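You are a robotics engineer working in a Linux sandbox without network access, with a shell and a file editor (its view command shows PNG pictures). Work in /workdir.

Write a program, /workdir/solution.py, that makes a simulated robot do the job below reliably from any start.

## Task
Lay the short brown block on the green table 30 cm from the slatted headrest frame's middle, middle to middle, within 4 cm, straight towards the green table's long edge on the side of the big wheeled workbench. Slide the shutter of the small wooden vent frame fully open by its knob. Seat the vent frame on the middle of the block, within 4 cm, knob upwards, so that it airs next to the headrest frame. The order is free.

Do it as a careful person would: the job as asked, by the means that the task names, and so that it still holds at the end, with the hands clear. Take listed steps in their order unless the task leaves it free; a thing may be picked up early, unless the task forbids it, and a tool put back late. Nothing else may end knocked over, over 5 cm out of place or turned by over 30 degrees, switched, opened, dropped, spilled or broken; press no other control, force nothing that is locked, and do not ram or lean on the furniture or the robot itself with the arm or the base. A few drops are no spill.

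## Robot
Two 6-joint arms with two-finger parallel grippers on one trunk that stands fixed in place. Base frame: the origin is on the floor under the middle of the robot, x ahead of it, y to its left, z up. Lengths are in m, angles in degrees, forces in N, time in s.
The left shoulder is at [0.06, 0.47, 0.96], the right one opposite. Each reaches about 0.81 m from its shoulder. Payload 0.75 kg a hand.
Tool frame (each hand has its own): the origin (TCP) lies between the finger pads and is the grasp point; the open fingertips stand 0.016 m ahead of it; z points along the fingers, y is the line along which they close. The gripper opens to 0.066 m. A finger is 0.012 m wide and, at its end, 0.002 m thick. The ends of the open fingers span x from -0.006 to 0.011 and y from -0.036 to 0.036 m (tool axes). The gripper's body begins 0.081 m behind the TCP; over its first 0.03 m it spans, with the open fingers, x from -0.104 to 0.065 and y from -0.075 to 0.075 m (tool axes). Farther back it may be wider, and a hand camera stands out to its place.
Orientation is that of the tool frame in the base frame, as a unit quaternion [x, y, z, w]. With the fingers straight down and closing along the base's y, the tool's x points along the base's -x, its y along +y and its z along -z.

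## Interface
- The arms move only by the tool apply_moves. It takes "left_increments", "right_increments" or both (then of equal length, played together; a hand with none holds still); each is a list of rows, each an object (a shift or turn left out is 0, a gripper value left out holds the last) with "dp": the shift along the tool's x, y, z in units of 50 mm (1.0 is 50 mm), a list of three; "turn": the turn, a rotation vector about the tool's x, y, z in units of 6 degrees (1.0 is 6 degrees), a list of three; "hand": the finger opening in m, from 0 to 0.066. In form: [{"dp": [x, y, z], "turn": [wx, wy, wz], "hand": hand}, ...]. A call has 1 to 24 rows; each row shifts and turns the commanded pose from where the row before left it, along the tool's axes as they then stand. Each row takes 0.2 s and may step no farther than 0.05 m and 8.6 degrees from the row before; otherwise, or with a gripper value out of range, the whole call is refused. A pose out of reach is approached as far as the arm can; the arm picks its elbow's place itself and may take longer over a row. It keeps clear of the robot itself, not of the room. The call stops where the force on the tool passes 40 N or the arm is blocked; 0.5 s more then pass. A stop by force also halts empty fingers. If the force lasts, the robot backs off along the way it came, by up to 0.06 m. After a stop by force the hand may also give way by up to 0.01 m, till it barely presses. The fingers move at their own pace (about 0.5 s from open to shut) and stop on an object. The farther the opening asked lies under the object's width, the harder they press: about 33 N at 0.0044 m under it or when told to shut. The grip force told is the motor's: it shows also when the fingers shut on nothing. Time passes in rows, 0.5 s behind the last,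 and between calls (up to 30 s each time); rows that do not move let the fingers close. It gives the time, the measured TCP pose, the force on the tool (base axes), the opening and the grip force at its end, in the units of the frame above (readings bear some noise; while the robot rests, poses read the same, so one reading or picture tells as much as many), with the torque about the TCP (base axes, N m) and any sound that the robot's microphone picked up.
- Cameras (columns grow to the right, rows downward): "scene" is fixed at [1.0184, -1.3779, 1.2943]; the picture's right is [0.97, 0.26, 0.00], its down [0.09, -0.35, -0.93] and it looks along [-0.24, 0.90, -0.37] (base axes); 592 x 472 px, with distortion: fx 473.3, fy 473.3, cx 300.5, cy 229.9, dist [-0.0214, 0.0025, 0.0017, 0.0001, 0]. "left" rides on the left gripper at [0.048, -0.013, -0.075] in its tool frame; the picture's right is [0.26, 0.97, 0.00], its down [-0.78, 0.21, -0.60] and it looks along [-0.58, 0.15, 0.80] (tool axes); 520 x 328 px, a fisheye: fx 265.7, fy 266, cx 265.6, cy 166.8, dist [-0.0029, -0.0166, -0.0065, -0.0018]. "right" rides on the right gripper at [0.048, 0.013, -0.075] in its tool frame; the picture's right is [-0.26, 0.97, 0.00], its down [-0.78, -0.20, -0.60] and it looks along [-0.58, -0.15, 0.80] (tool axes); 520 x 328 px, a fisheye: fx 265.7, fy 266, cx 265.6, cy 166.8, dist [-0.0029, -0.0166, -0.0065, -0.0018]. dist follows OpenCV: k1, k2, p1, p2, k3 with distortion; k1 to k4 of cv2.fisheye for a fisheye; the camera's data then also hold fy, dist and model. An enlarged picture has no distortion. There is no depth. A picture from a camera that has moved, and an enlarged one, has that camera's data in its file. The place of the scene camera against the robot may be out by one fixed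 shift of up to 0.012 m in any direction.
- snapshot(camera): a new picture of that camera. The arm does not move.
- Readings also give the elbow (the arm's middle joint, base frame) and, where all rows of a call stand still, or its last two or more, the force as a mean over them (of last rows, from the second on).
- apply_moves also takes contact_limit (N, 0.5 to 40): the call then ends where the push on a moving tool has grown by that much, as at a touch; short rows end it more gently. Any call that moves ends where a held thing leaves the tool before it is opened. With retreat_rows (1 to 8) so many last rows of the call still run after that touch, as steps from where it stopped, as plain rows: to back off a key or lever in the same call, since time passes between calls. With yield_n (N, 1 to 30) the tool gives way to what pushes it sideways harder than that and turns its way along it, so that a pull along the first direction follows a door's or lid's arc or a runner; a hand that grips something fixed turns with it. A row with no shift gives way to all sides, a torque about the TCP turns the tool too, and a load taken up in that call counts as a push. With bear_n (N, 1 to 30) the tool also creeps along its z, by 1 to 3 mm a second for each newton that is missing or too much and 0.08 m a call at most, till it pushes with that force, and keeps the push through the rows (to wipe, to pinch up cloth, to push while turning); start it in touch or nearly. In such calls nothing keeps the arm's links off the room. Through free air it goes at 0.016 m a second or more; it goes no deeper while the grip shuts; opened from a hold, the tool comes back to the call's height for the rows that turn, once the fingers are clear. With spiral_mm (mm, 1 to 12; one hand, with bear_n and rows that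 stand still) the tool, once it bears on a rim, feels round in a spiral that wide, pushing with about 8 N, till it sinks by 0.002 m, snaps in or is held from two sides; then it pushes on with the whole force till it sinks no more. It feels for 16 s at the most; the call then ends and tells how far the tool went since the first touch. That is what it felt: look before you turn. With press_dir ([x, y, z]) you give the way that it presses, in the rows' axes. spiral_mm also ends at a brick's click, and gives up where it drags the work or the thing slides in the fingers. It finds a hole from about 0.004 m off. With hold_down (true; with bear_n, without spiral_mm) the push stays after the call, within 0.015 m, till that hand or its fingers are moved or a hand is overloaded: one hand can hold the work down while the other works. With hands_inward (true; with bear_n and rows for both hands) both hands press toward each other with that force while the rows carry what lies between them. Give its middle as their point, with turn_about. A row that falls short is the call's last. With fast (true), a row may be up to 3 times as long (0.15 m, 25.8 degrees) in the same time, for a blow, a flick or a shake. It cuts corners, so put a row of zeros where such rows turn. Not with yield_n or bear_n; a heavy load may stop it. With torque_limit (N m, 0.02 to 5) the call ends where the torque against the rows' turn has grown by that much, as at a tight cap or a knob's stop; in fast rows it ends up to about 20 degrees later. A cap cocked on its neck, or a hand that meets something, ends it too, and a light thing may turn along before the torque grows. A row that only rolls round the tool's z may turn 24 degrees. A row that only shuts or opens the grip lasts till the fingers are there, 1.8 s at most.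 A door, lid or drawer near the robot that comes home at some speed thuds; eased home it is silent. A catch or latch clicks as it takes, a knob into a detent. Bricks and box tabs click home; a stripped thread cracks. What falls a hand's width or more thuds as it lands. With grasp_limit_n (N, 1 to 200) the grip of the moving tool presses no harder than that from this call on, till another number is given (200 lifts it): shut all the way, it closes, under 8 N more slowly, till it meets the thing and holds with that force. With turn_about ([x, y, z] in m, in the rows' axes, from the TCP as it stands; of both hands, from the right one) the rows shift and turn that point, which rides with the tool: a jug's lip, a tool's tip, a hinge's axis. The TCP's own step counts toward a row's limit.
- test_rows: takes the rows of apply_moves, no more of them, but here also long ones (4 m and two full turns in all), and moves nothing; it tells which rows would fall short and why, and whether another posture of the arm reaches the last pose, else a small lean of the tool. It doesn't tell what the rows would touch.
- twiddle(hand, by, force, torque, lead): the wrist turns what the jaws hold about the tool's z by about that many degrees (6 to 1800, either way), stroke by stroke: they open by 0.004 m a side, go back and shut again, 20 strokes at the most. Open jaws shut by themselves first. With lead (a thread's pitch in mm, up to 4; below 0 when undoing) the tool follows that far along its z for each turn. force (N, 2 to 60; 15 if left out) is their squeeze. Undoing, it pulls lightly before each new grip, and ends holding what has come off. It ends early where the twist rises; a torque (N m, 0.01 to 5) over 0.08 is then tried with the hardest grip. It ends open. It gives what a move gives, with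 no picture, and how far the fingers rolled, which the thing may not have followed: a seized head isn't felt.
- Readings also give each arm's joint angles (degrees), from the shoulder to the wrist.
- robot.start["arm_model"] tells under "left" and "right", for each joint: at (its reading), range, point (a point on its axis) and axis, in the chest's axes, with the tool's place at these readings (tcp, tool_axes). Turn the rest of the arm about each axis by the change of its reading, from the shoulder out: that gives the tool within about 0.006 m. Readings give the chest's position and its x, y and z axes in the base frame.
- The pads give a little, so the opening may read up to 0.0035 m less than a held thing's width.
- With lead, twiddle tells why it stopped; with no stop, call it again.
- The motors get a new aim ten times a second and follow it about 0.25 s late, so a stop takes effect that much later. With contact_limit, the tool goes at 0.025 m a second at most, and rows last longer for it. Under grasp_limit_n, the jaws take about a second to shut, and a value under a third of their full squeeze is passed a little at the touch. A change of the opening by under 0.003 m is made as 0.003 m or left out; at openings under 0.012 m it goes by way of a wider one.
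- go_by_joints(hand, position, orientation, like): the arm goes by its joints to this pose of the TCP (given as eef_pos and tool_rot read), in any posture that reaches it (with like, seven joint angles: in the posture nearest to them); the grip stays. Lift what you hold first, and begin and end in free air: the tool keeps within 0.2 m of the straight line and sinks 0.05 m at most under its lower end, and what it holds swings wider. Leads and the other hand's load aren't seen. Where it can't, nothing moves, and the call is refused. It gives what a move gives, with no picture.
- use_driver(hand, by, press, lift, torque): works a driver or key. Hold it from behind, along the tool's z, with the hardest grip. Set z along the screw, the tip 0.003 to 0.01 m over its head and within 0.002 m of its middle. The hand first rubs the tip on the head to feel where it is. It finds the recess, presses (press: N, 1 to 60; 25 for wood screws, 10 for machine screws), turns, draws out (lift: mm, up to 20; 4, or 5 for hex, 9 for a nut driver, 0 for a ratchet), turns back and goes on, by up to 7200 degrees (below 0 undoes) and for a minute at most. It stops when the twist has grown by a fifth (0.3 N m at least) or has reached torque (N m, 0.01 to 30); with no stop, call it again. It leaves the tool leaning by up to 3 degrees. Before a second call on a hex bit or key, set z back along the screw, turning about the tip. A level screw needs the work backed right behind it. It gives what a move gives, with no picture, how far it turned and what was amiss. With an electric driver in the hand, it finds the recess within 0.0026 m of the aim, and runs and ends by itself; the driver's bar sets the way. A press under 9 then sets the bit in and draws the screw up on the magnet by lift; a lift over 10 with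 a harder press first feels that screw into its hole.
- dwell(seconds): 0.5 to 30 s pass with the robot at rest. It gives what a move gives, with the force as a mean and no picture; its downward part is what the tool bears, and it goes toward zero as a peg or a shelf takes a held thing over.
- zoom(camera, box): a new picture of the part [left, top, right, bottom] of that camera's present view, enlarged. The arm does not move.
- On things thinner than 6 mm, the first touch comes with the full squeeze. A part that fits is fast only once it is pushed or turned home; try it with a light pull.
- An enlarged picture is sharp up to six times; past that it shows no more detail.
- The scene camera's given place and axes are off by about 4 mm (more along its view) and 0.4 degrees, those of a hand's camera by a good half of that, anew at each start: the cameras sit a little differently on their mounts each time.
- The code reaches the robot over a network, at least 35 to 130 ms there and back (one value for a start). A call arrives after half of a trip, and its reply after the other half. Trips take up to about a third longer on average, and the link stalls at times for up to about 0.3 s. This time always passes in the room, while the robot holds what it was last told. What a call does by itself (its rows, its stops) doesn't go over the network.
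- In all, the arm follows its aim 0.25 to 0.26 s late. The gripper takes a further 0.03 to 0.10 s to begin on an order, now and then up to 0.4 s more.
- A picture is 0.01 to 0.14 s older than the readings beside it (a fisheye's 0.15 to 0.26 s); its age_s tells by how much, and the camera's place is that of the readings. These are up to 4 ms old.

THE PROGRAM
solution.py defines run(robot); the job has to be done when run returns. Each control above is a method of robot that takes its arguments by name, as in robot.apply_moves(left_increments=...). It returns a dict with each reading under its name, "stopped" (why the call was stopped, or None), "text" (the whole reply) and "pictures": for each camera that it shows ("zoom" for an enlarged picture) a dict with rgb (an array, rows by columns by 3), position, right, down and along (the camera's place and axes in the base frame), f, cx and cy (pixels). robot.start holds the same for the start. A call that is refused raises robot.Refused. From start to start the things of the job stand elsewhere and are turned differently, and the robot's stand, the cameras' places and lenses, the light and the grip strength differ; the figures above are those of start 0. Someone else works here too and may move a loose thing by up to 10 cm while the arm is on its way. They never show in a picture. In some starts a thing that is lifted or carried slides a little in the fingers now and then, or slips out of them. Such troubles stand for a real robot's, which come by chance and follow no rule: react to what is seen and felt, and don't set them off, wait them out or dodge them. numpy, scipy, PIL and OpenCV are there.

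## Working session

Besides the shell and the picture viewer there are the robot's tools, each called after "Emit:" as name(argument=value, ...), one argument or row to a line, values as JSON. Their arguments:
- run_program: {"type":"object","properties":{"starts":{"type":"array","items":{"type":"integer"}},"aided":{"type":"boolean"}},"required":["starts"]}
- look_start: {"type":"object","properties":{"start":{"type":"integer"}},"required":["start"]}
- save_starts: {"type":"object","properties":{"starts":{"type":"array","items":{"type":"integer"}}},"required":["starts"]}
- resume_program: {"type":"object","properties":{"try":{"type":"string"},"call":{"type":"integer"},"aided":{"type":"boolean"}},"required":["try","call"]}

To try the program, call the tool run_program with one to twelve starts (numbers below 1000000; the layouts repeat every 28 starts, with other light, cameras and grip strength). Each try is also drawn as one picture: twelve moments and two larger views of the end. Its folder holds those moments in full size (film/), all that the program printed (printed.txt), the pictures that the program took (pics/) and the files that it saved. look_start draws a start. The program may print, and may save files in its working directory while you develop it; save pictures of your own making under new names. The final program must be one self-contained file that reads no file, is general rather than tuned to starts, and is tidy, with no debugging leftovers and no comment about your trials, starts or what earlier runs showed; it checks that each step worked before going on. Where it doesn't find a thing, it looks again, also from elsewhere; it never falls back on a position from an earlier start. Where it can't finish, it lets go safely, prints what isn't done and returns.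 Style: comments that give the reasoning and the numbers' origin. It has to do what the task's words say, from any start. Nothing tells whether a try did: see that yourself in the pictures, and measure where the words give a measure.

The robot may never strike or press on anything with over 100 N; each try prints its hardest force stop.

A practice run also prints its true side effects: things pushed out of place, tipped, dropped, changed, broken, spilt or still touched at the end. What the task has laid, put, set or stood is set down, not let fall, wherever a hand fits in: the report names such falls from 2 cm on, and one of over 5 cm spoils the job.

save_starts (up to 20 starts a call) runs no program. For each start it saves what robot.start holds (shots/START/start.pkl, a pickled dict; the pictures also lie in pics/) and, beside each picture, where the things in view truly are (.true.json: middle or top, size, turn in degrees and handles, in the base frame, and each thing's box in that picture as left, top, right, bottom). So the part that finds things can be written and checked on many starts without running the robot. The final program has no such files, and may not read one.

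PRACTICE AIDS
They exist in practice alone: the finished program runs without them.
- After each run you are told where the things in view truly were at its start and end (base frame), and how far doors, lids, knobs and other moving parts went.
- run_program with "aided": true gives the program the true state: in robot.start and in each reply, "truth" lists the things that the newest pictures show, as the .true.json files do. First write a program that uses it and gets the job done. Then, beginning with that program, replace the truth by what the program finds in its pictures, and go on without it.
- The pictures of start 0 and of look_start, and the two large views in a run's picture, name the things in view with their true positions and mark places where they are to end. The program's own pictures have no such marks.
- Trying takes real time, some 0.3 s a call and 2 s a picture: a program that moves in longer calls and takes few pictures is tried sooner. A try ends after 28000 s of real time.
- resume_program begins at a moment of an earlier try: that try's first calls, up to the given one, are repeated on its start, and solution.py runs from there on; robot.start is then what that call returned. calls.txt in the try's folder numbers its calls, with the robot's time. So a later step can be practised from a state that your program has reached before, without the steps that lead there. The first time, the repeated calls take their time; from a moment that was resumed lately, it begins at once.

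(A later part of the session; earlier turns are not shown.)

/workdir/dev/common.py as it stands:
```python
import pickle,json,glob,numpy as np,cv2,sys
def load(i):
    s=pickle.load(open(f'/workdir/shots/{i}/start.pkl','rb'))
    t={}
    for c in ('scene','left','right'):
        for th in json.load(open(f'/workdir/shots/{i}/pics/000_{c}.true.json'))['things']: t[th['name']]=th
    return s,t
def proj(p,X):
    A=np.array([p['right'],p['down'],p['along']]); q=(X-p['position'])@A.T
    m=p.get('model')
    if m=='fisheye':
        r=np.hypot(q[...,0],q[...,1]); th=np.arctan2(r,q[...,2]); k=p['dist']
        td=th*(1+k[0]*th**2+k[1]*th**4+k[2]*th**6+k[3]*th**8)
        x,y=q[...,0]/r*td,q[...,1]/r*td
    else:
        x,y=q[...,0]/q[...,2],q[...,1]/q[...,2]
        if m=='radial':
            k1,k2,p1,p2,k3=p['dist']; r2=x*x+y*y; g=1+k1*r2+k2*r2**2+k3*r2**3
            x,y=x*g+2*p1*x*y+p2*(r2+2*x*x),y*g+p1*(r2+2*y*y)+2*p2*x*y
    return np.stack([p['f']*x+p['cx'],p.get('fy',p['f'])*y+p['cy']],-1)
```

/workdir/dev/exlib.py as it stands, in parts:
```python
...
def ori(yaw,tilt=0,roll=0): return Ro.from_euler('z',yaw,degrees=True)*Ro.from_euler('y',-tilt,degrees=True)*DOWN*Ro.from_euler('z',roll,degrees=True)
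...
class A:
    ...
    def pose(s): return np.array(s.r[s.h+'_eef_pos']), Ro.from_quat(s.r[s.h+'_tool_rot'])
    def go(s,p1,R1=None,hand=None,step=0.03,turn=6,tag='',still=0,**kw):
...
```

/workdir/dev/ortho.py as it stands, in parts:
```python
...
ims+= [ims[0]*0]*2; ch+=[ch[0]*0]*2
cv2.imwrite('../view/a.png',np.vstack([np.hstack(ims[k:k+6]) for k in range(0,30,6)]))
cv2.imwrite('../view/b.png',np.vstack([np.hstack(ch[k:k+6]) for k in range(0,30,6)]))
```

Emit:
run_program(
  starts=[0,5],
  aided=true,
)

```text
start 0: the program ran to its end; ended at 21 s after 35 calls; force stops 0; side effects: none; picture: runs/008_start0/film.png
truly, at the start (base frame, m): seasoned sample middle [0.603, -0.086, 0.712], turned -101.0 degrees; green steel table top [0.874, -0.225, 0.7], turned 180.0 degrees; second vent shutter middle [0.443, 0.12, 0.719], slid to 0.0 (shut 0.0, open 0.115); sliding vent middle [0.387, 0.137, 0.714], turned 164.0 degrees; cabin headrest middle [0.393, -0.456, 0.722], turned 180.0 degrees
truly, at the end (base frame, m): seasoned sample middle [0.603, -0.086, 0.712], turned -101.0 degrees; green steel table top [0.874, -0.225, 0.7], turned 180.0 degrees; second vent shutter middle [0.325, 0.154, 0.719], slid to 0.115 (shut 0.0, open 0.115); sliding vent middle [0.38, 0.139, 0.714], turned 165.0 degrees; cabin headrest middle [0.393, -0.456, 0.722], turned 180.0 degrees
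truly, parts that move: second vent shutter slides from 0 (shut) to 115 (open) mm: 0 at the start, 0 to 115 on the way, 115 at the end
7), ('sliding ', [0.389, 0.135, 0.714], 164.0, 0, None)]
slide t 12.6 cmd [0.3469 0.1476 0.729 ] err mm [16.6 -5.4 19.4] [-1.6 -2.1  0.4] F [9.7, -3.1, 20.7] gap 0.021 32.6 
   TRUTH [('seasoned', [0.603, -0.086, 0.712], -101.0, 0, None), ('second v', [0.36, 0.144, 0.719], None, None, 0.0882), ('sliding ', [0.389, 0.135, 0.714], 164.0, 0, None)]
slide t 13.6 cmd [0.3373 0.1503 0.729 ] err mm [16.1 -5.1 19.6] [-1.7 -2.1  0.4] F [10.4, -3.8, 20.9] gap 0.021 33.7 
   TRUTH [('seasoned', [0.603, -0.086, 0.712], -101.0, 0, None), ('second v', [0.35, 0.147, 0.719], None, None, 0.0988), ('sliding ', [0.389, 0.135, 0.714], 164.0, 0, None)]
slide t 14.4 cmd [0.3325 0.1517 0.729 ] err mm [16.5 -5.3 19.7] [-1.7 -2.1  0.4] F [10.2, -3.0, 21.6] gap 0.021 32.8 
   TRUTH [('seasoned', [0.603, -0.086, 0.712], -101.0, 0, None), ('second v', [0.346, 0.148, 0.719], None, None, 0.1033), ('sliding ', [0.389, 0.135, 0.714], 164.0, 0, None)]
slide t 15.2 cmd [0.3276 0.1531 0.729 ] err mm [17.3 -5.4 19.5] [-1.7 -2.2  0.4] F [10.2, -2.1, 23.2] gap 0.021 32.9 
   TRUTH [('seasoned', [0.603, -0.086, 0.712], -101.0, 0, None), ('second v', [0.342, 0.149, 0.719], None, None, 0.1074), ('sliding ', [0.389, 0.135, 0.714], 164.0, 0, None)]
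slide t 16.0 cmd [0.3228 0.1545 0.729 ] err mm [17.2 -5.4 19.5] [-1.6 -2.2  0.5] F [10.3, -2.8, 22.6] gap 0.021 32.6 
   TRUTH [('seasoned', [0.603, -0.086, 0.712], -101.0, 0, None), ('second v', [0.337, 0.15, 0.719], None, None, 0.1126), ('sliding ', [0.389, 0.135, 0.714], 164.0, 0, None)]
slide t 16.9 cmd [0.318  0.1558 0.729 ] err mm [19.6 -5.7 19.6] [-1.9 -2.5  0.2] F [13.1, -3.4, 21.5] gap 0.021 33.5 
   TRUTH [('seasoned', [0.603, -0.086, 0.712], -101.0, 0, None), ('second v', [0.335, 0.151, 0.719], None, None, 0.115), ('sliding ', [0.389, 0.135, 0.714], 164.0, 0, None)]
unpress t 18.3 cmd [0.318  0.1558 0.744 ] err mm [ 9.7 -3.5  4.1] [-0.8 -1.3  0.6] F [8.9, -7.5, 0.1] gap 0.0211 33.0 
   TRUTH [('seasoned', [0.603, -0.086, 0.712], -101.0, 0, None), ('second v', [0.325, 0.154, 0.719], None, None, 0.115), ('sliding ', [0.38, 0.139, 0.714], 165.0, 0, None)]
open t 19.4 cmd [0.318  0.1558 0.744 ] err mm [ 4.3 -0.8  2.1] [-0.1 -0.6  0.4] F [1.0, -0.2, 0.2] gap 0.0659 0.1 
up t 20.7 cmd [0.318  0.1558 0.844 ] err mm [ -0.   5. -12.] [1.6 0.7 0.1] F [0.4, 0.5, -8.1] gap 0.0659 0.0 
   TRUTH [('seasoned', [0.603, -0.086, 0.712], -101.0, 0, None), ('second v', [0.325, 0.154, 0.719], None, None, 0.115), ('sliding ', [0.38, 0.139, 0.714], 165.0, 0, None)]

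start 5: the program ran to its end; ended at 22 s after 35 calls; force stops 0; side effects: none; picture: runs/008_start5/film.png
truly, at the start (base frame, m): seasoned sample middle [0.622, -0.147, 0.712], turned -13.0 degrees; green steel table top [0.874, -0.225, 0.7], turned -180.0 degrees; second vent shutter middle [0.466, 0.155, 0.719], slid to 0.0 (shut 0.0, open 0.115); sliding vent middle [0.422, 0.117, 0.714], turned -139.0 degrees; cabin headrest middle [0.452, -0.43, 0.722], turned -180.0 degrees
truly, at the end (base frame, m): seasoned sample middle [0.622, -0.147, 0.712], turned -13.0 degrees; green steel table top [0.874, -0.225, 0.7], turned -180.0 degrees; second vent shutter middle [0.374, 0.069, 0.719], slid to 0.115 (shut 0.0, open 0.115); sliding vent middle [0.419, 0.105, 0.714], turned -142.0 degrees; cabin headrest middle [0.452, -0.43, 0.722], turned -180.0 degrees
truly, parts that move: second vent shutter slides from 0 (shut) to 115 (open) mm: 0 at the start, 0 to 115 on the way, 115 at the end
ing ', [0.428, 0.111, 0.714], -140.0, 0, None)]
slide t 13.0 cmd [0.3905 0.0894 0.729 ] err mm [ 6.9 -4.1 15.8] [-1.1 -0.7  0.5] F [0.5, 1.4, 18.6] gap 0.0209 28.3 
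   TRUTH [('seasoned', [0.622, -0.147, 0.712], -13.0, 0, None), ('second v', [0.398, 0.086, 0.719], None, None, 0.0974), ('sliding ', [0.428, 0.111, 0.714], -140.0, 0, None)]
slide t 14.0 cmd [0.383  0.0828 0.729 ] err mm [ 6.2 -4.5 15.7] [-1.1 -0.7  0.5] F [1.8, -0.1, 16.8] gap 0.0209 28.0 
   TRUTH [('seasoned', [0.622, -0.147, 0.712], -13.0, 0, None), ('second v', [0.39, 0.079, 0.719], None, None, 0.1079), ('sliding ', [0.428, 0.111, 0.714], -140.0, 0, None)]
slide t 14.8 cmd [0.3792 0.0796 0.729 ] err mm [ 6.  -4.8 15.8] [-1.1 -0.7  0.5] F [1.2, -0.6, 16.1] gap 0.0209 28.4 
   TRUTH [('seasoned', [0.622, -0.147, 0.712], -13.0, 0, None), ('second v', [0.386, 0.076, 0.719], None, None, 0.1131), ('sliding ', [0.428, 0.111, 0.714], -140.0, 0, None)]
slide t 15.7 cmd [0.3754 0.0763 0.729 ] err mm [ 7.9 -2.5 15.9] [-1.1 -0.8  0.6] F [3.3, 0.8, 15.5] gap 0.0209 27.6 
   TRUTH [('seasoned', [0.622, -0.147, 0.712], -13.0, 0, None), ('second v', [0.384, 0.075, 0.719], None, None, 0.115), ('sliding ', [0.428, 0.111, 0.714], -140.0, 0, None)]
slide t 16.5 cmd [0.3717 0.073  0.729 ] err mm [11.6  0.7 15.9] [-0.9 -0.9  0.7] F [-2.6, 11.4, 15.2] gap 0.0209 27.9 
   TRUTH [('seasoned', [0.622, -0.147, 0.712], -13.0, 0, None), ('second v', [0.384, 0.074, 0.719], None, None, 0.115), ('sliding ', [0.428, 0.111, 0.714], -140.0, 0, None)]
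slide t 17.3 cmd [0.3679 0.0697 0.729 ] err mm [11.2  0.1 15.9] [-0.9 -1.1  0.5] F [-1.9, 10.6, 15.5] gap 0.0209 27.9 
   TRUTH [('seasoned', [0.622, -0.147, 0.712], -13.0, 0, None), ('second v', [0.38, 0.071, 0.719], None, None, 0.115), ('sliding ', [0.424, 0.107, 0.714], -141.0, 0, None)]
unpress t 18.8 cmd [0.3679 0.0697 0.744 ] err mm [ 5.3 -1.5  0.7] [-0.4 -0.5  0.1] F [5.8, -4.4, -0.2] gap 0.0207 28.2 
   TRUTH [('seasoned', [0.622, -0.147, 0.712], -13.0, 0, None), ('second v', [0.374, 0.069, 0.719], None, None, 0.115), ('sliding ', [0.419, 0.105, 0.714], -142.0, 0, None)]
open t 20.3 cmd [0.3679 0.0697 0.744 ] err mm [ 0.5 -0.4 -0.6] [ 0.3 -0.  -0. ] F [5.2, -6.3, 0.4] gap 0.0657 0.1 
up t 21.6 cmd [0.3679 0.0697 0.844 ] err mm [ -3.7   4.7 -17.8] [ 1.5  0.9 -0. ] F [0.0, 1.2, -6.8] gap 0.0657 0.0 
   TRUTH [('seasoned', [0.622, -0.147, 0.712], -13.0, 0, None), ('second v', [0.374, 0.069, 0.719], None, None, 0.115), ('sliding ', [0.419, 0.105, 0.714], -142.0, 0, None)]
```

```bash
cd /workdir; for d in $(ls -d runs/* | tail -2); do cat $d/printed.txt | sed "s/('seasoned[^)]*), //" | cut -c1-150 | paste - - | sed 's/TRUTH//; s/None, //g; s/cmd \[[^]]*\]//' | cut -c1-230; done
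```

```text
above t 1.8  err mm [0.9 2.4 4.6] [ 0.1 -0.1  0.4] F [-12.2, 11.1, 3.8] gap 0.0659 0.0 	down t 3.6 cmd [0.443 0.12  0.744] err mm [ 2.5 -0.1  5.4] [-0.2 -0.3  0.4] F [-6.2, 6.6, 5.8] gap 0.0659 0.0 
close t 4.7  err mm [ 2.9 -0.9  4.8] [-0.3 -0.4  0. ] F [-9.1, 9.0, 5.2] gap 0.0213 32.6 	    [('second v', [0.443, 0.121, 0.719], -0.0), ('sliding ', [0.387, 0.137, 0.714], 164.0, 0, None)]
press t 6.4  err mm [ 4.9 -2.4 19.5] [-0.7 -0.8 -0.2] F [-9.0, 8.8, 20.2] gap 0.0213 33.1 	    [('second v', [0.445, 0.119, 0.719], -0.0), ('sliding ', [0.389, 0.136, 0.714], 164.0, 0, None)]
slide t 8.1  err mm [14.1 -4.8 19.7] [-1.5 -2.1  0. ] F [10.7, -5.9, 18.1] gap 0.0211 32.9 	    [('second v', [0.415, 0.128, 0.719], 0.031), ('sliding ', [0.39, 0.135, 0.714], 164.0, 0, None)]
slide t 9.5  err mm [15.3 -4.9 19.7] [-1.6 -2.2  0.1] F [10.1, -5.0, 18.8] gap 0.0211 32.8 	    [('second v', [0.388, 0.136, 0.719], 0.0597), ('sliding ', [0.389, 0.135, 0.714], 164.0, 0, None)]
slide t 10.5  err mm [15.5 -5.  19.6] [-1.6 -2.1  0.2] F [10.1, -6.1, 19.4] gap 0.0211 32.4 	    [('second v', [0.379, 0.138, 0.719], 0.0694), ('sliding ', [0.389, 0.135, 0.714], 164.0, 0, None)]
slide t 11.5  err mm [15.3 -4.8 19.6] [-1.7 -2.1  0.2] F [9.7, -4.9, 19.6] gap 0.021 33.0 	    [('second v', [0.369, 0.141, 0.719], 0.0797), ('sliding ', [0.389, 0.135, 0.714], 164.0, 0, None)]
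slide t 12.6  err mm [16.6 -5.4 19.4] [-1.6 -2.1  0.4] F [9.7, -3.1, 20.7] gap 0.021 32.6 	    [('second v', [0.36, 0.144, 0.719], 0.0882), ('sliding ', [0.389, 0.135, 0.714], 164.0, 0, None)]
slide t 13.6  err mm [16.1 -5.1 19.6] [-1.7 -2.1  0.4] F [10.4, -3.8, 20.9] gap 0.021 33.7 	    [('second v', [0.35, 0.147, 0.719], 0.0988), ('sliding ', [0.389, 0.135, 0.714], 164.0, 0, None)]
slide t 14.4  err mm [16.5 -5.3 19.7] [-1.7 -2.1  0.4] F [10.2, -3.0, 21.6] gap 0.021 32.8 	    [('second v', [0.346, 0.148, 0.719], 0.1033), ('sliding ', [0.389, 0.135, 0.714], 164.0, 0, None)]
slide t 15.2  err mm [17.3 -5.4 19.5] [-1.7 -2.2  0.4] F [10.2, -2.1, 23.2] gap 0.021 32.9 	    [('second v', [0.342, 0.149, 0.719], 0.1074), ('sliding ', [0.389, 0.135, 0.714], 164.0, 0, None)]
slide t 16.0  err mm [17.2 -5.4 19.5] [-1.6 -2.2  0.5] F [10.3, -2.8, 22.6] gap 0.021 32.6 	    [('second v', [0.337, 0.15, 0.719], 0.1126), ('sliding ', [0.389, 0.135, 0.714], 164.0, 0, None)]
slide t 16.9  err mm [19.6 -5.7 19.6] [-1.9 -2.5  0.2] F [13.1, -3.4, 21.5] gap 0.021 33.5 	    [('second v', [0.335, 0.151, 0.719], 0.115), ('sliding ', [0.389, 0.135, 0.714], 164.0, 0, None)]
unpress t 18.3  err mm [ 9.7 -3.5  4.1] [-0.8 -1.3  0.6] F [8.9, -7.5, 0.1] gap 0.0211 33.0 	    [('second v', [0.325, 0.154, 0.719], 0.115), ('sliding ', [0.38, 0.139, 0.714], 165.0, 0, None)]
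open t 19.4  err mm [ 4.3 -0.8  2.1] [-0.1 -0.6  0.4] F [1.0, -0.2, 0.2] gap 0.0659 0.1 	up t 20.7 cmd [0.318  0.1558 0.844 ] err mm [ -0.   5. -12.] [1.6 0.7 0.1] F [0.4, 0.5, -8.1] gap 0.0659 0.0 
    [('second v', [0.325, 0.154, 0.719], 0.115), ('sliding ', [0.38, 0.139, 0.714], 165.0, 0, None)]	
above t 2.4  err mm [-2.3  0.1  4.7] [ 0.1  0.5 -0.6] F [-12.1, 9.2, 2.9] gap 0.066 0.0 	down t 4.2 cmd [0.466 0.155 0.744] err mm [ 0.6 -2.4  5.7] [-0.4 -0.3 -0. ] F [0.1, -0.5, 4.0] gap 0.066 0.0 
close t 5.3  err mm [ 0.4 -1.9  4.1] [-0.5 -0.2 -0. ] F [6.0, -5.8, 7.4] gap 0.0211 27.7 	    [('second v', [0.467, 0.154, 0.719], 0.0001), ('sliding ', [0.423, 0.116, 0.714], -139.0, 0, None)]
press t 6.8  err mm [ 3.3 -4.5 17.9] [-1.  -0.7 -0. ] F [-15.0, 12.0, 23.4] gap 0.0212 28.3 	    [('second v', [0.47, 0.151, 0.719], -0.0), ('sliding ', [0.426, 0.113, 0.714], -140.0, 0, None)]
slide t 8.4  err mm [ 7.6 -3.6 16.5] [-1.  -0.7  0.7] F [4.9, -1.5, 19.4] gap 0.0211 28.3 	    [('second v', [0.444, 0.126, 0.719], 0.0363), ('sliding ', [0.427, 0.112, 0.714], -140.0, 0, None)]
slide t 9.9  err mm [ 7.  -3.9 16.1] [-1.  -0.7  0.6] F [6.2, -4.3, 18.0] gap 0.0209 28.0 	    [('second v', [0.421, 0.106, 0.719], 0.0666), ('sliding ', [0.428, 0.112, 0.714], -140.0, 0, None)]
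slide t 10.9  err mm [ 7.1 -4.  16.1] [-1.  -0.6  0.6] F [5.1, -3.3, 18.3] gap 0.0209 27.9 	    [('second v', [0.413, 0.099, 0.719], 0.0768), ('sliding ', [0.428, 0.112, 0.714], -140.0, 0, None)]
slide t 11.9  err mm [ 7.1 -4.1 15.9] [-1.1 -0.7  0.6] F [3.0, -0.4, 18.1] gap 0.0209 28.0 	    [('second v', [0.406, 0.093, 0.719], 0.0867), ('sliding ', [0.428, 0.111, 0.714], -140.0, 0, None)]
slide t 13.0  err mm [ 6.9 -4.1 15.8] [-1.1 -0.7  0.5] F [0.5, 1.4, 18.6] gap 0.0209 28.3 	    [('second v', [0.398, 0.086, 0.719], 0.0974), ('sliding ', [0.428, 0.111, 0.714], -140.0, 0, None)]
slide t 14.0  err mm [ 6.2 -4.5 15.7] [-1.1 -0.7  0.5] F [1.8, -0.1, 16.8] gap 0.0209 28.0 	    [('second v', [0.39, 0.079, 0.719], 0.1079), ('sliding ', [0.428, 0.111, 0.714], -140.0, 0, None)]
slide t 14.8  err mm [ 6.  -4.8 15.8] [-1.1 -0.7  0.5] F [1.2, -0.6, 16.1] gap 0.0209 28.4 	    [('second v', [0.386, 0.076, 0.719], 0.1131), ('sliding ', [0.428, 0.111, 0.714], -140.0, 0, None)]
slide t 15.7  err mm [ 7.9 -2.5 15.9] [-1.1 -0.8  0.6] F [3.3, 0.8, 15.5] gap 0.0209 27.6 	    [('second v', [0.384, 0.075, 0.719], 0.115), ('sliding ', [0.428, 0.111, 0.714], -140.0, 0, None)]
slide t 16.5  err mm [11.6  0.7 15.9] [-0.9 -0.9  0.7] F [-2.6, 11.4, 15.2] gap 0.0209 27.9 	    [('second v', [0.384, 0.074, 0.719], 0.115), ('sliding ', [0.428, 0.111, 0.714], -140.0, 0, None)]
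slide t 17.3  err mm [11.2  0.1 15.9] [-0.9 -1.1  0.5] F [-1.9, 10.6, 15.5] gap 0.0209 27.9 	    [('second v', [0.38, 0.071, 0.719], 0.115), ('sliding ', [0.424, 0.107, 0.714], -141.0, 0, None)]
unpress t 18.8  err mm [ 5.3 -1.5  0.7] [-0.4 -0.5  0.1] F [5.8, -4.4, -0.2] gap 0.0207 28.2 	    [('second v', [0.374, 0.069, 0.719], 0.115), ('sliding ', [0.419, 0.105, 0.714], -142.0, 0, None)]
open t 20.3  err mm [ 0.5 -0.4 -0.6] [ 0.3 -0.  -0. ] F [5.2, -6.3, 0.4] gap 0.0657 0.1 	up t 21.6 cmd [0.3679 0.0697 0.844 ] err mm [ -3.7   4.7 -17.8] [ 1.5  0.9 -0. ] F [0.0, 1.2, -6.8] gap 0.0657 0.0 
    [('second v', [0.374, 0.069, 0.719], 0.115), ('sliding ', [0.419, 0.105, 0.714], -142.0, 0, None)]	
```

```bash
cd /workdir; ls runs/008_start0/pics | tr '\n' ' '; python3 -c "
import cv2,numpy as np,glob
a=sorted(glob.glob('runs/008_start0/pics/*left.png')); b=sorted(glob.glob('runs/008_start5/pics/*left.png'));c=sorted(glob.glob('runs/007_start0/pics/*zoom.png'))
ims=[cv2.imread(x) for x in a[1:4]+b[1:4]]
z=[cv2.resize(cv2.imread(x),(520,420)) for x in (sorted(glob.glob('runs/008_start0/pics/*zoom.png'))[0],sorted(glob.glob('runs/008_start5/pics/*zoom.png'))[0],c[0])]
cv2.imwrite('view/a.png',np.vstack([np.hstack(ims[:3]),np.hstack(ims[3:]),np.hstack(z)]))
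"
```

```text
000_left.json 000_left.png 000_right.json 000_right.png 000_scene.json 000_scene.png 004_left.json 004_left.png 005_scene.json 005_scene.png 007_scene.json 007_scene.png 009_scene.json 009_scene.png 011_scene.json 011_scene.png 013_scene.json 013_scene.png 015_scene.json 015_scene.png 017_scene.json 017_scene.png 019_scene.json 019_scene.png 021_scene.json 021_scene.png 023_scene.json 023_scene.png 025_scene.json 025_scene.png 027_scene.json 027_scene.png 028_left.json 028_left.png 030_scene.json 030_scene.png 033_scene.json 033_scene.png 034_left.json 034_left.png 035_zoom.json 035_zoom.png 
```

View /workdir/view/a.png

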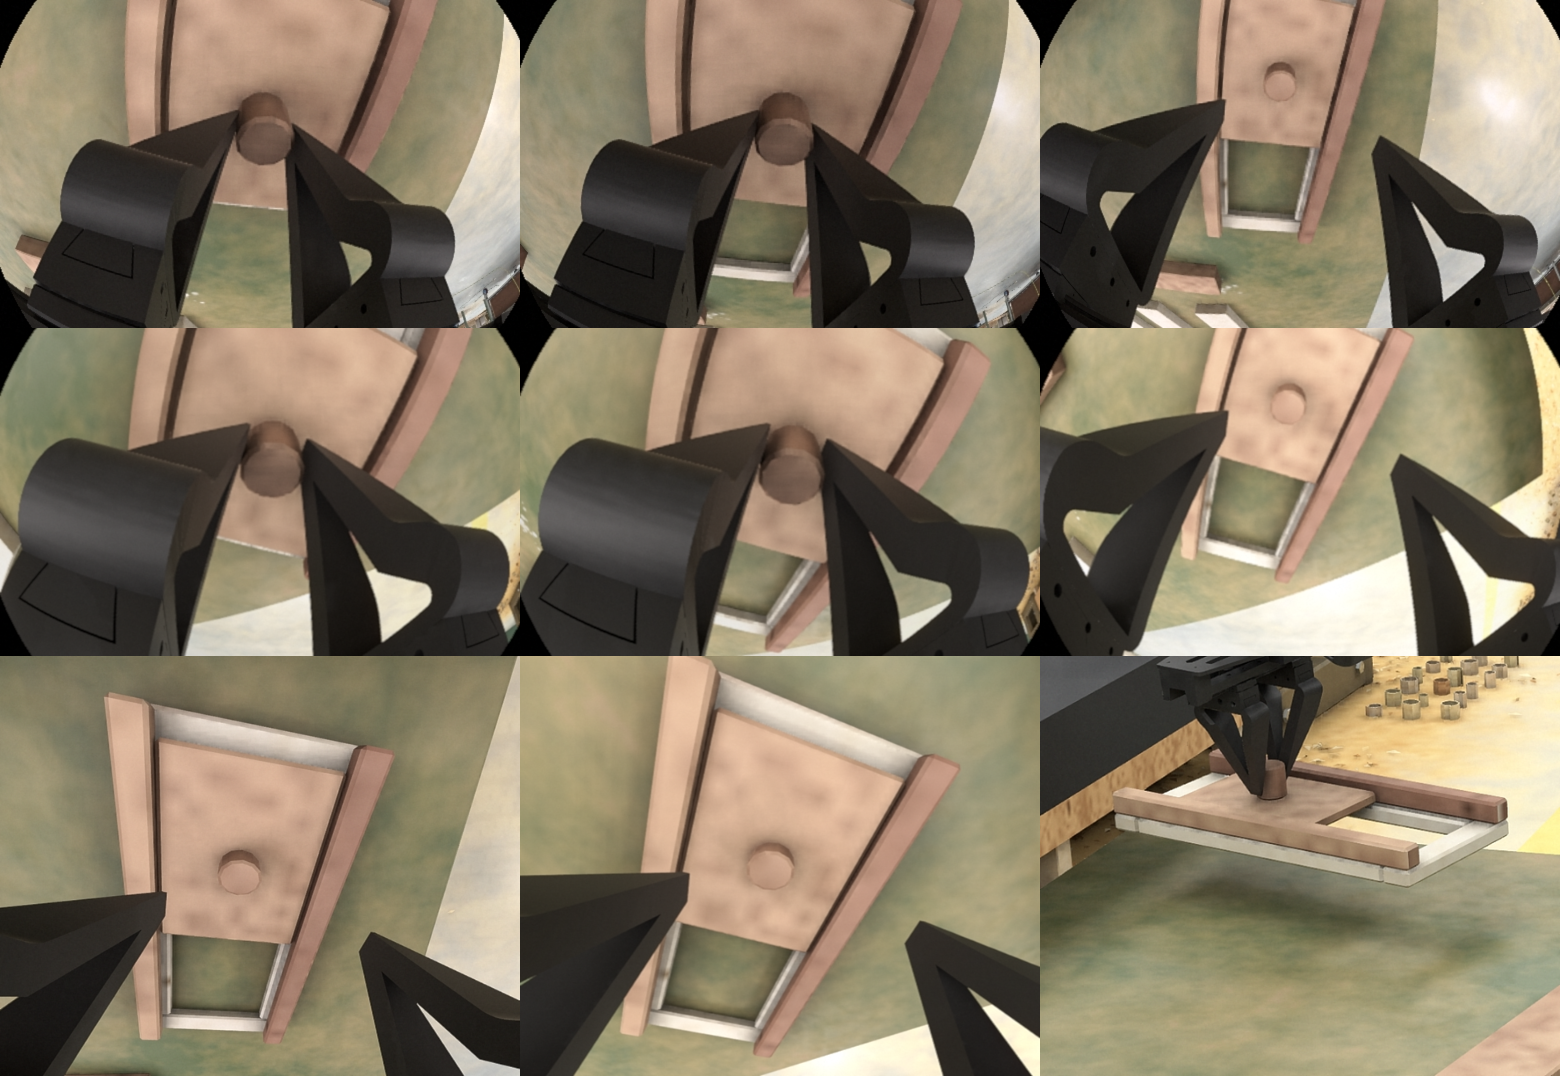

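```bash
cd /workdir/dev; cat > cams.py <<'E'
from common import *
from scipy.spatial.transform import Rotation as Ro
np.set_printoptions(precision=3,suppress=True,linewidth=170)
for i in range(0,28,2):
    s,t=load(i)
    for h in ('left','right')[:1+(i<6)]:
        p=s['pictures'][h]; R=Ro.from_quat(s[h+'_tool_rot']).as_matrix()
        print(i,h,R.T@(p['position']-s[h+'_eef_pos']),R.T@p['along'],R.T@p['right'],p['model'],p['f'],p['cx'],p['cy'],p['rgb'].shape,p['dist'])
E
python3 cams.py
```

```text
0 left [ 0.048 -0.014 -0.075] [-0.577  0.153  0.803] [ 0.256  0.967 -0.   ] fisheye 265.7 265.6 166.8 (328, 520, 3) [-0.003 -0.017 -0.006 -0.002]
0 right [ 0.048  0.012 -0.075] [-0.577 -0.152  0.803] [-0.256  0.967 -0.001] fisheye 265.7 265.6 166.8 (328, 520, 3) [-0.003 -0.017 -0.006 -0.002]
2 left [ 0.048 -0.014 -0.075] [-0.574  0.154  0.804] [ 0.258  0.966 -0.002] fisheye 265.7 265.6 166.8 (328, 520, 3) [-0.003 -0.017 -0.006 -0.002]
2 right [ 0.048  0.013 -0.075] [-0.576 -0.153  0.803] [-0.255  0.967  0.001] fisheye 265.7 265.6 166.8 (328, 520, 3) [-0.003 -0.017 -0.006 -0.002]
4 left [ 0.046 -0.012 -0.075] [-0.577  0.151  0.803] [0.255 0.967 0.001] fisheye 265.7 265.6 166.8 (328, 520, 3) [-0.003 -0.017 -0.006 -0.002]
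4 right [ 0.047  0.013 -0.075] [-0.576 -0.155  0.803] [-0.258  0.966  0.001] fisheye 265.7 265.6 166.8 (328, 520, 3) [-0.003 -0.017 -0.006 -0.002]
6 left [ 0.046 -0.013 -0.075] [-0.575  0.152  0.804] [0.257 0.966 0.001] fisheye 265.7 265.6 166.8 (328, 520, 3) [-0.003 -0.017 -0.006 -0.002]
8 left [ 0.047 -0.013 -0.075] [-0.577  0.153  0.803] [ 0.256  0.967 -0.   ] fisheye 265.7 265.6 166.8 (328, 520, 3) [-0.003 -0.017 -0.006 -0.002]
10 left [ 0.047 -0.011 -0.075] [-0.575  0.154  0.803] [ 0.255  0.967 -0.002] fisheye 265.7 265.6 166.8 (328, 520, 3) [-0.003 -0.017 -0.006 -0.002]
12 left [ 0.049 -0.013 -0.075] [-0.576  0.153  0.803] [ 0.256  0.967 -0.001] fisheye 265.7 265.6 166.8 (328, 520, 3) [-0.003 -0.017 -0.006 -0.002]
14 left [ 0.048 -0.012 -0.075] [-0.579  0.151  0.802] [0.255 0.967 0.002] fisheye 265.7 265.6 166.8 (328, 520, 3) [-0.003 -0.017 -0.006 -0.002]
16 left [ 0.049 -0.013 -0.075] [-0.576  0.154  0.803] [ 0.257  0.966 -0.001] fisheye 265.7 265.6 166.8 (328, 520, 3) [-0.003 -0.017 -0.006 -0.002]
18 left [ 0.047 -0.013 -0.075] [-0.578  0.152  0.802] [0.254 0.967 0.001] fisheye 265.7 265.6 166.8 (328, 520, 3) [-0.003 -0.017 -0.006 -0.002]
20 left [ 0.049 -0.013 -0.075] [-0.575  0.153  0.804] [ 0.257  0.966 -0.   ] fisheye 265.7 265.6 166.8 (328, 520, 3) [-0.003 -0.017 -0.006 -0.002]
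22 left [ 0.047 -0.012 -0.075] [-0.578  0.153  0.802] [ 0.255  0.967 -0.   ] fisheye 265.7 265.6 166.8 (328, 520, 3) [-0.003 -0.017 -0.006 -0.002]
24 left [ 0.047 -0.013 -0.075] [-0.577  0.153  0.803] [0.256 0.967 0.   ] fisheye 265.7 265.6 166.8 (328, 520, 3) [-0.003 -0.017 -0.006 -0.002]
26 left [ 0.049 -0.012 -0.075] [-0.576  0.151  0.804] [0.255 0.967 0.001] fisheye 265.7 265.6 166.8 (328, 520, 3) [-0.003 -0.017 -0.006 -0.002]
```

```bash
cd /workdir/dev; cat > cams.py <<'E'
from common import *
from scipy.spatial.transform import Rotation as Ro
np.set_printoptions(precision=4,suppress=True,linewidth=170)
ims=[]
for i,h in [(0,'left'),(1,'left'),(5,'left'),(4,'left'),(15,'left'),(7,'left'),(0,'right'),(5,'right')]:
    s,t=load(i)
    p=s['pictures'][h]; R=Ro.from_quat(s[h+'_tool_rot']).as_matrix()
    print(i,h,R.T@(p['position']-s[h+'_eef_pos']),R.T@p['along'],p['f'])
    P=np.array([[x,y,z] for x in(-.006,.006) for y in (-.033,.033) for z in (0,.016)])
    uv=proj(p,P@R.T+s[h+'_eef_pos'])
    im=cv2.resize(np.clip(p['rgb'][50:200,120:400,::-1].astype(float)**0.7*5,0,255).astype(np.uint8),None,fx=3,fy=3,interpolation=cv2.INTER_CUBIC)
    for u in uv: cv2.circle(im,(int((u[0]-120+.5)*3),int((u[1]-50+.5)*3)),3,(0,0,255),-1)
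    cv2.putText(im,f'{i} {h}',(5,25),0,0.9,(0,0,255),2)
    ims.append(im)
cv2.imwrite('../view/a.png',np.vstack([np.hstack(ims[k:k+2]) for k in (0,2,4,6)])[::1])
E
python3 cams.py; python3 -c "
import cv2; a=cv2.imread('../view/a.png'); cv2.imwrite('../view/a.png',cv2.resize(a,None,fx=0.7,fy=0.7,interpolation=cv2.INTER_AREA))"
```

```text
0 left [ 0.0485 -0.0136 -0.0746] [-0.5767  0.1532  0.8025] 265.7
1 left [ 0.0489 -0.0132 -0.0749] [-0.5772  0.1527  0.8021] 265.7
5 left [ 0.0468 -0.0142 -0.0749] [-0.5767  0.1521  0.8027] 265.7
4 left [ 0.0463 -0.0121 -0.075 ] [-0.5767  0.1513  0.8028] 265.7
15 left [ 0.0483 -0.0133 -0.0748] [-0.5767  0.1537  0.8024] 265.7
7 left [ 0.0492 -0.0125 -0.0749] [-0.577   0.1511  0.8026] 265.7
0 right [ 0.048   0.0124 -0.0754] [-0.5769 -0.1516  0.8026] 265.7
5 right [ 0.0479  0.0123 -0.0751] [-0.579  -0.1539  0.8007] 265.7
```

View /workdir/view/a.png

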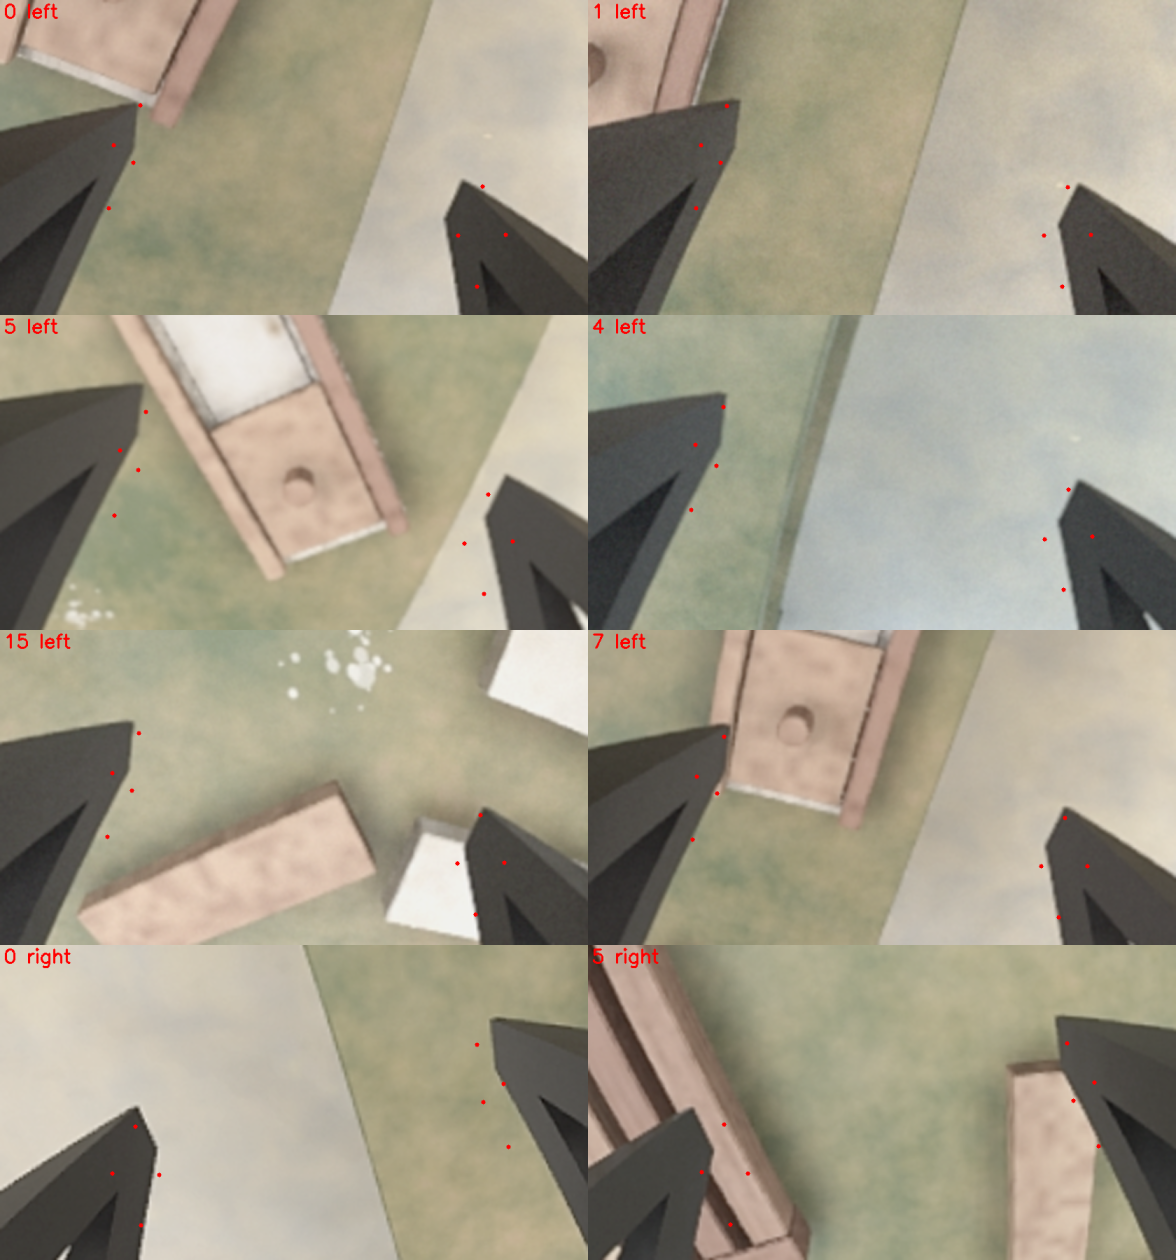

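```bash
cd /workdir; cat > dev/kin.py <<'E'
SH={'left':np.array([0.06,0.47,0.96]),'right':np.array([0.06,-0.47,0.96])}
def ik(h,p,R):
    R=R.as_matrix() if isinstance(R,Ro) else R
    w=p-0.2*R[:,2]-SH[h]; a=np.arctan2(w[1],w[0]); r=np.hypot(w[0],w[1]); d=np.hypot(r,w[2]); l1=np.hypot(.3,.06); l2=.3
    if d>l1+l2-1e-4: return None
    b=np.arccos((d*d-l1*l1-l2*l2)/(2*l1*l2)); u=np.arctan2(r,w[2])-np.arctan2(l2*np.sin(b),l1+l2*np.cos(b))
    o=np.arctan2(.06,.3); q2=u-o; q3=b+o
    W=(Ro.from_euler('ZY',[a,q2+q3]).inv()*Ro.from_matrix(R)).as_euler('ZYZ')
    return np.degrees([a,q2,q3,*W])
def ok(h,p,R):
    q=ik(h,p,R); return q is not None and q[1]<67 and q[2]>20 and abs(q[3])<100 and 10<q[4]<120 and abs(q[5])<160
E
cat dev/exlib.py dev/kin.py > solution.py; cat >> solution.py <<'E'
def run(robot):
    rng=np.random.default_rng(int(robot.start['left_eef_pos'][0]*1e4))
    arms={'left':A(robot,'left'),'right':A(robot,'right')}
    t={x['name']:x for x in robot.start['truth']}
    p=robot.start['pictures']['scene']; data=[]
    for name in ('seasoned sample','sliding vent','cabin headrest'):
        if name not in t: continue
        q=np.array([p['right'],p['down'],p['along']])@(np.array(t[name]['centre'])-p['position'])
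        u,v=p['f']*q[:2]/q[2]+[p['cx'],p['cy']]; w=max(50,p['f']*0.22/q[2]); h=w*0.8
        u=np.clip(u,w,592-w); v=np.clip(v,h,472-h)
        z=robot.zoom(camera='scene',box=[int(u-w),int(v-h),int(u+w),int(v+h)]); data.append(dict(kind='zoom',name=name,pic=z['pictures']['zoom']))
    for h,a in arms.items():
        for g in (0.03,0.0,0.066):
            a.go(a.p,hand=g,still=3); r=robot.snapshot(camera=h); data.append(dict(kind='finger',h=h,gap=a.r[h+'_finger_gap'],pic=r['pictures'][h],read=a.pose()))
    lag=[]
    for name in ('seasoned sample','sliding vent','cabin headrest'):
        if name not in t: continue
        c=np.array(t[name]['centre'])
        h=min(arms,key=lambda h:np.linalg.norm(c-SH[h])); a=arms[h]; home=(a.p.copy(),a.R)
        az=np.degrees(np.arctan2(*(c-SH[h])[1::-1]))
        for height in ((0.16,0.1,0.06,0.05,0.04) if name!='cabin headrest' else (0.2,)):
            for _ in range(500):
                R=ori(az+rng.uniform(-25,25),rng.uniform(0,32),rng.uniform(-40,40))
                P=np.array([c[0],c[1],0.735+height+(name!='seasoned sample')*0.01])+rng.uniform(-.02,.02,3)*[1,1,0]-R.apply([0,0,1])*[1,1,0]*height*1.3+R.apply([1,0,0])*[1,1,0]*0.04
                if ok(h,P,R): break
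            else: continue
            q0=ik(h,*a.pose())
            a.go(P,R,still=2)
            lag.append((h,q0,ik(h,P,R),ik(h,*a.pose()),a.r[h+'_joint angles']))
            r=robot.snapshot(camera=h); data.append(dict(kind='hand',h=h,name=name,pic=r['pictures'][h],read=a.pose(),q=ik(h,*a.pose())))
        a.go(a.p+[0,0,0.05]); a.go(*home)
    pickle.dump(dict(data=data,truth=t,lag=lag,start=robot.start),open('log.pkl','wb'))
E
```

```text
(no output)
```

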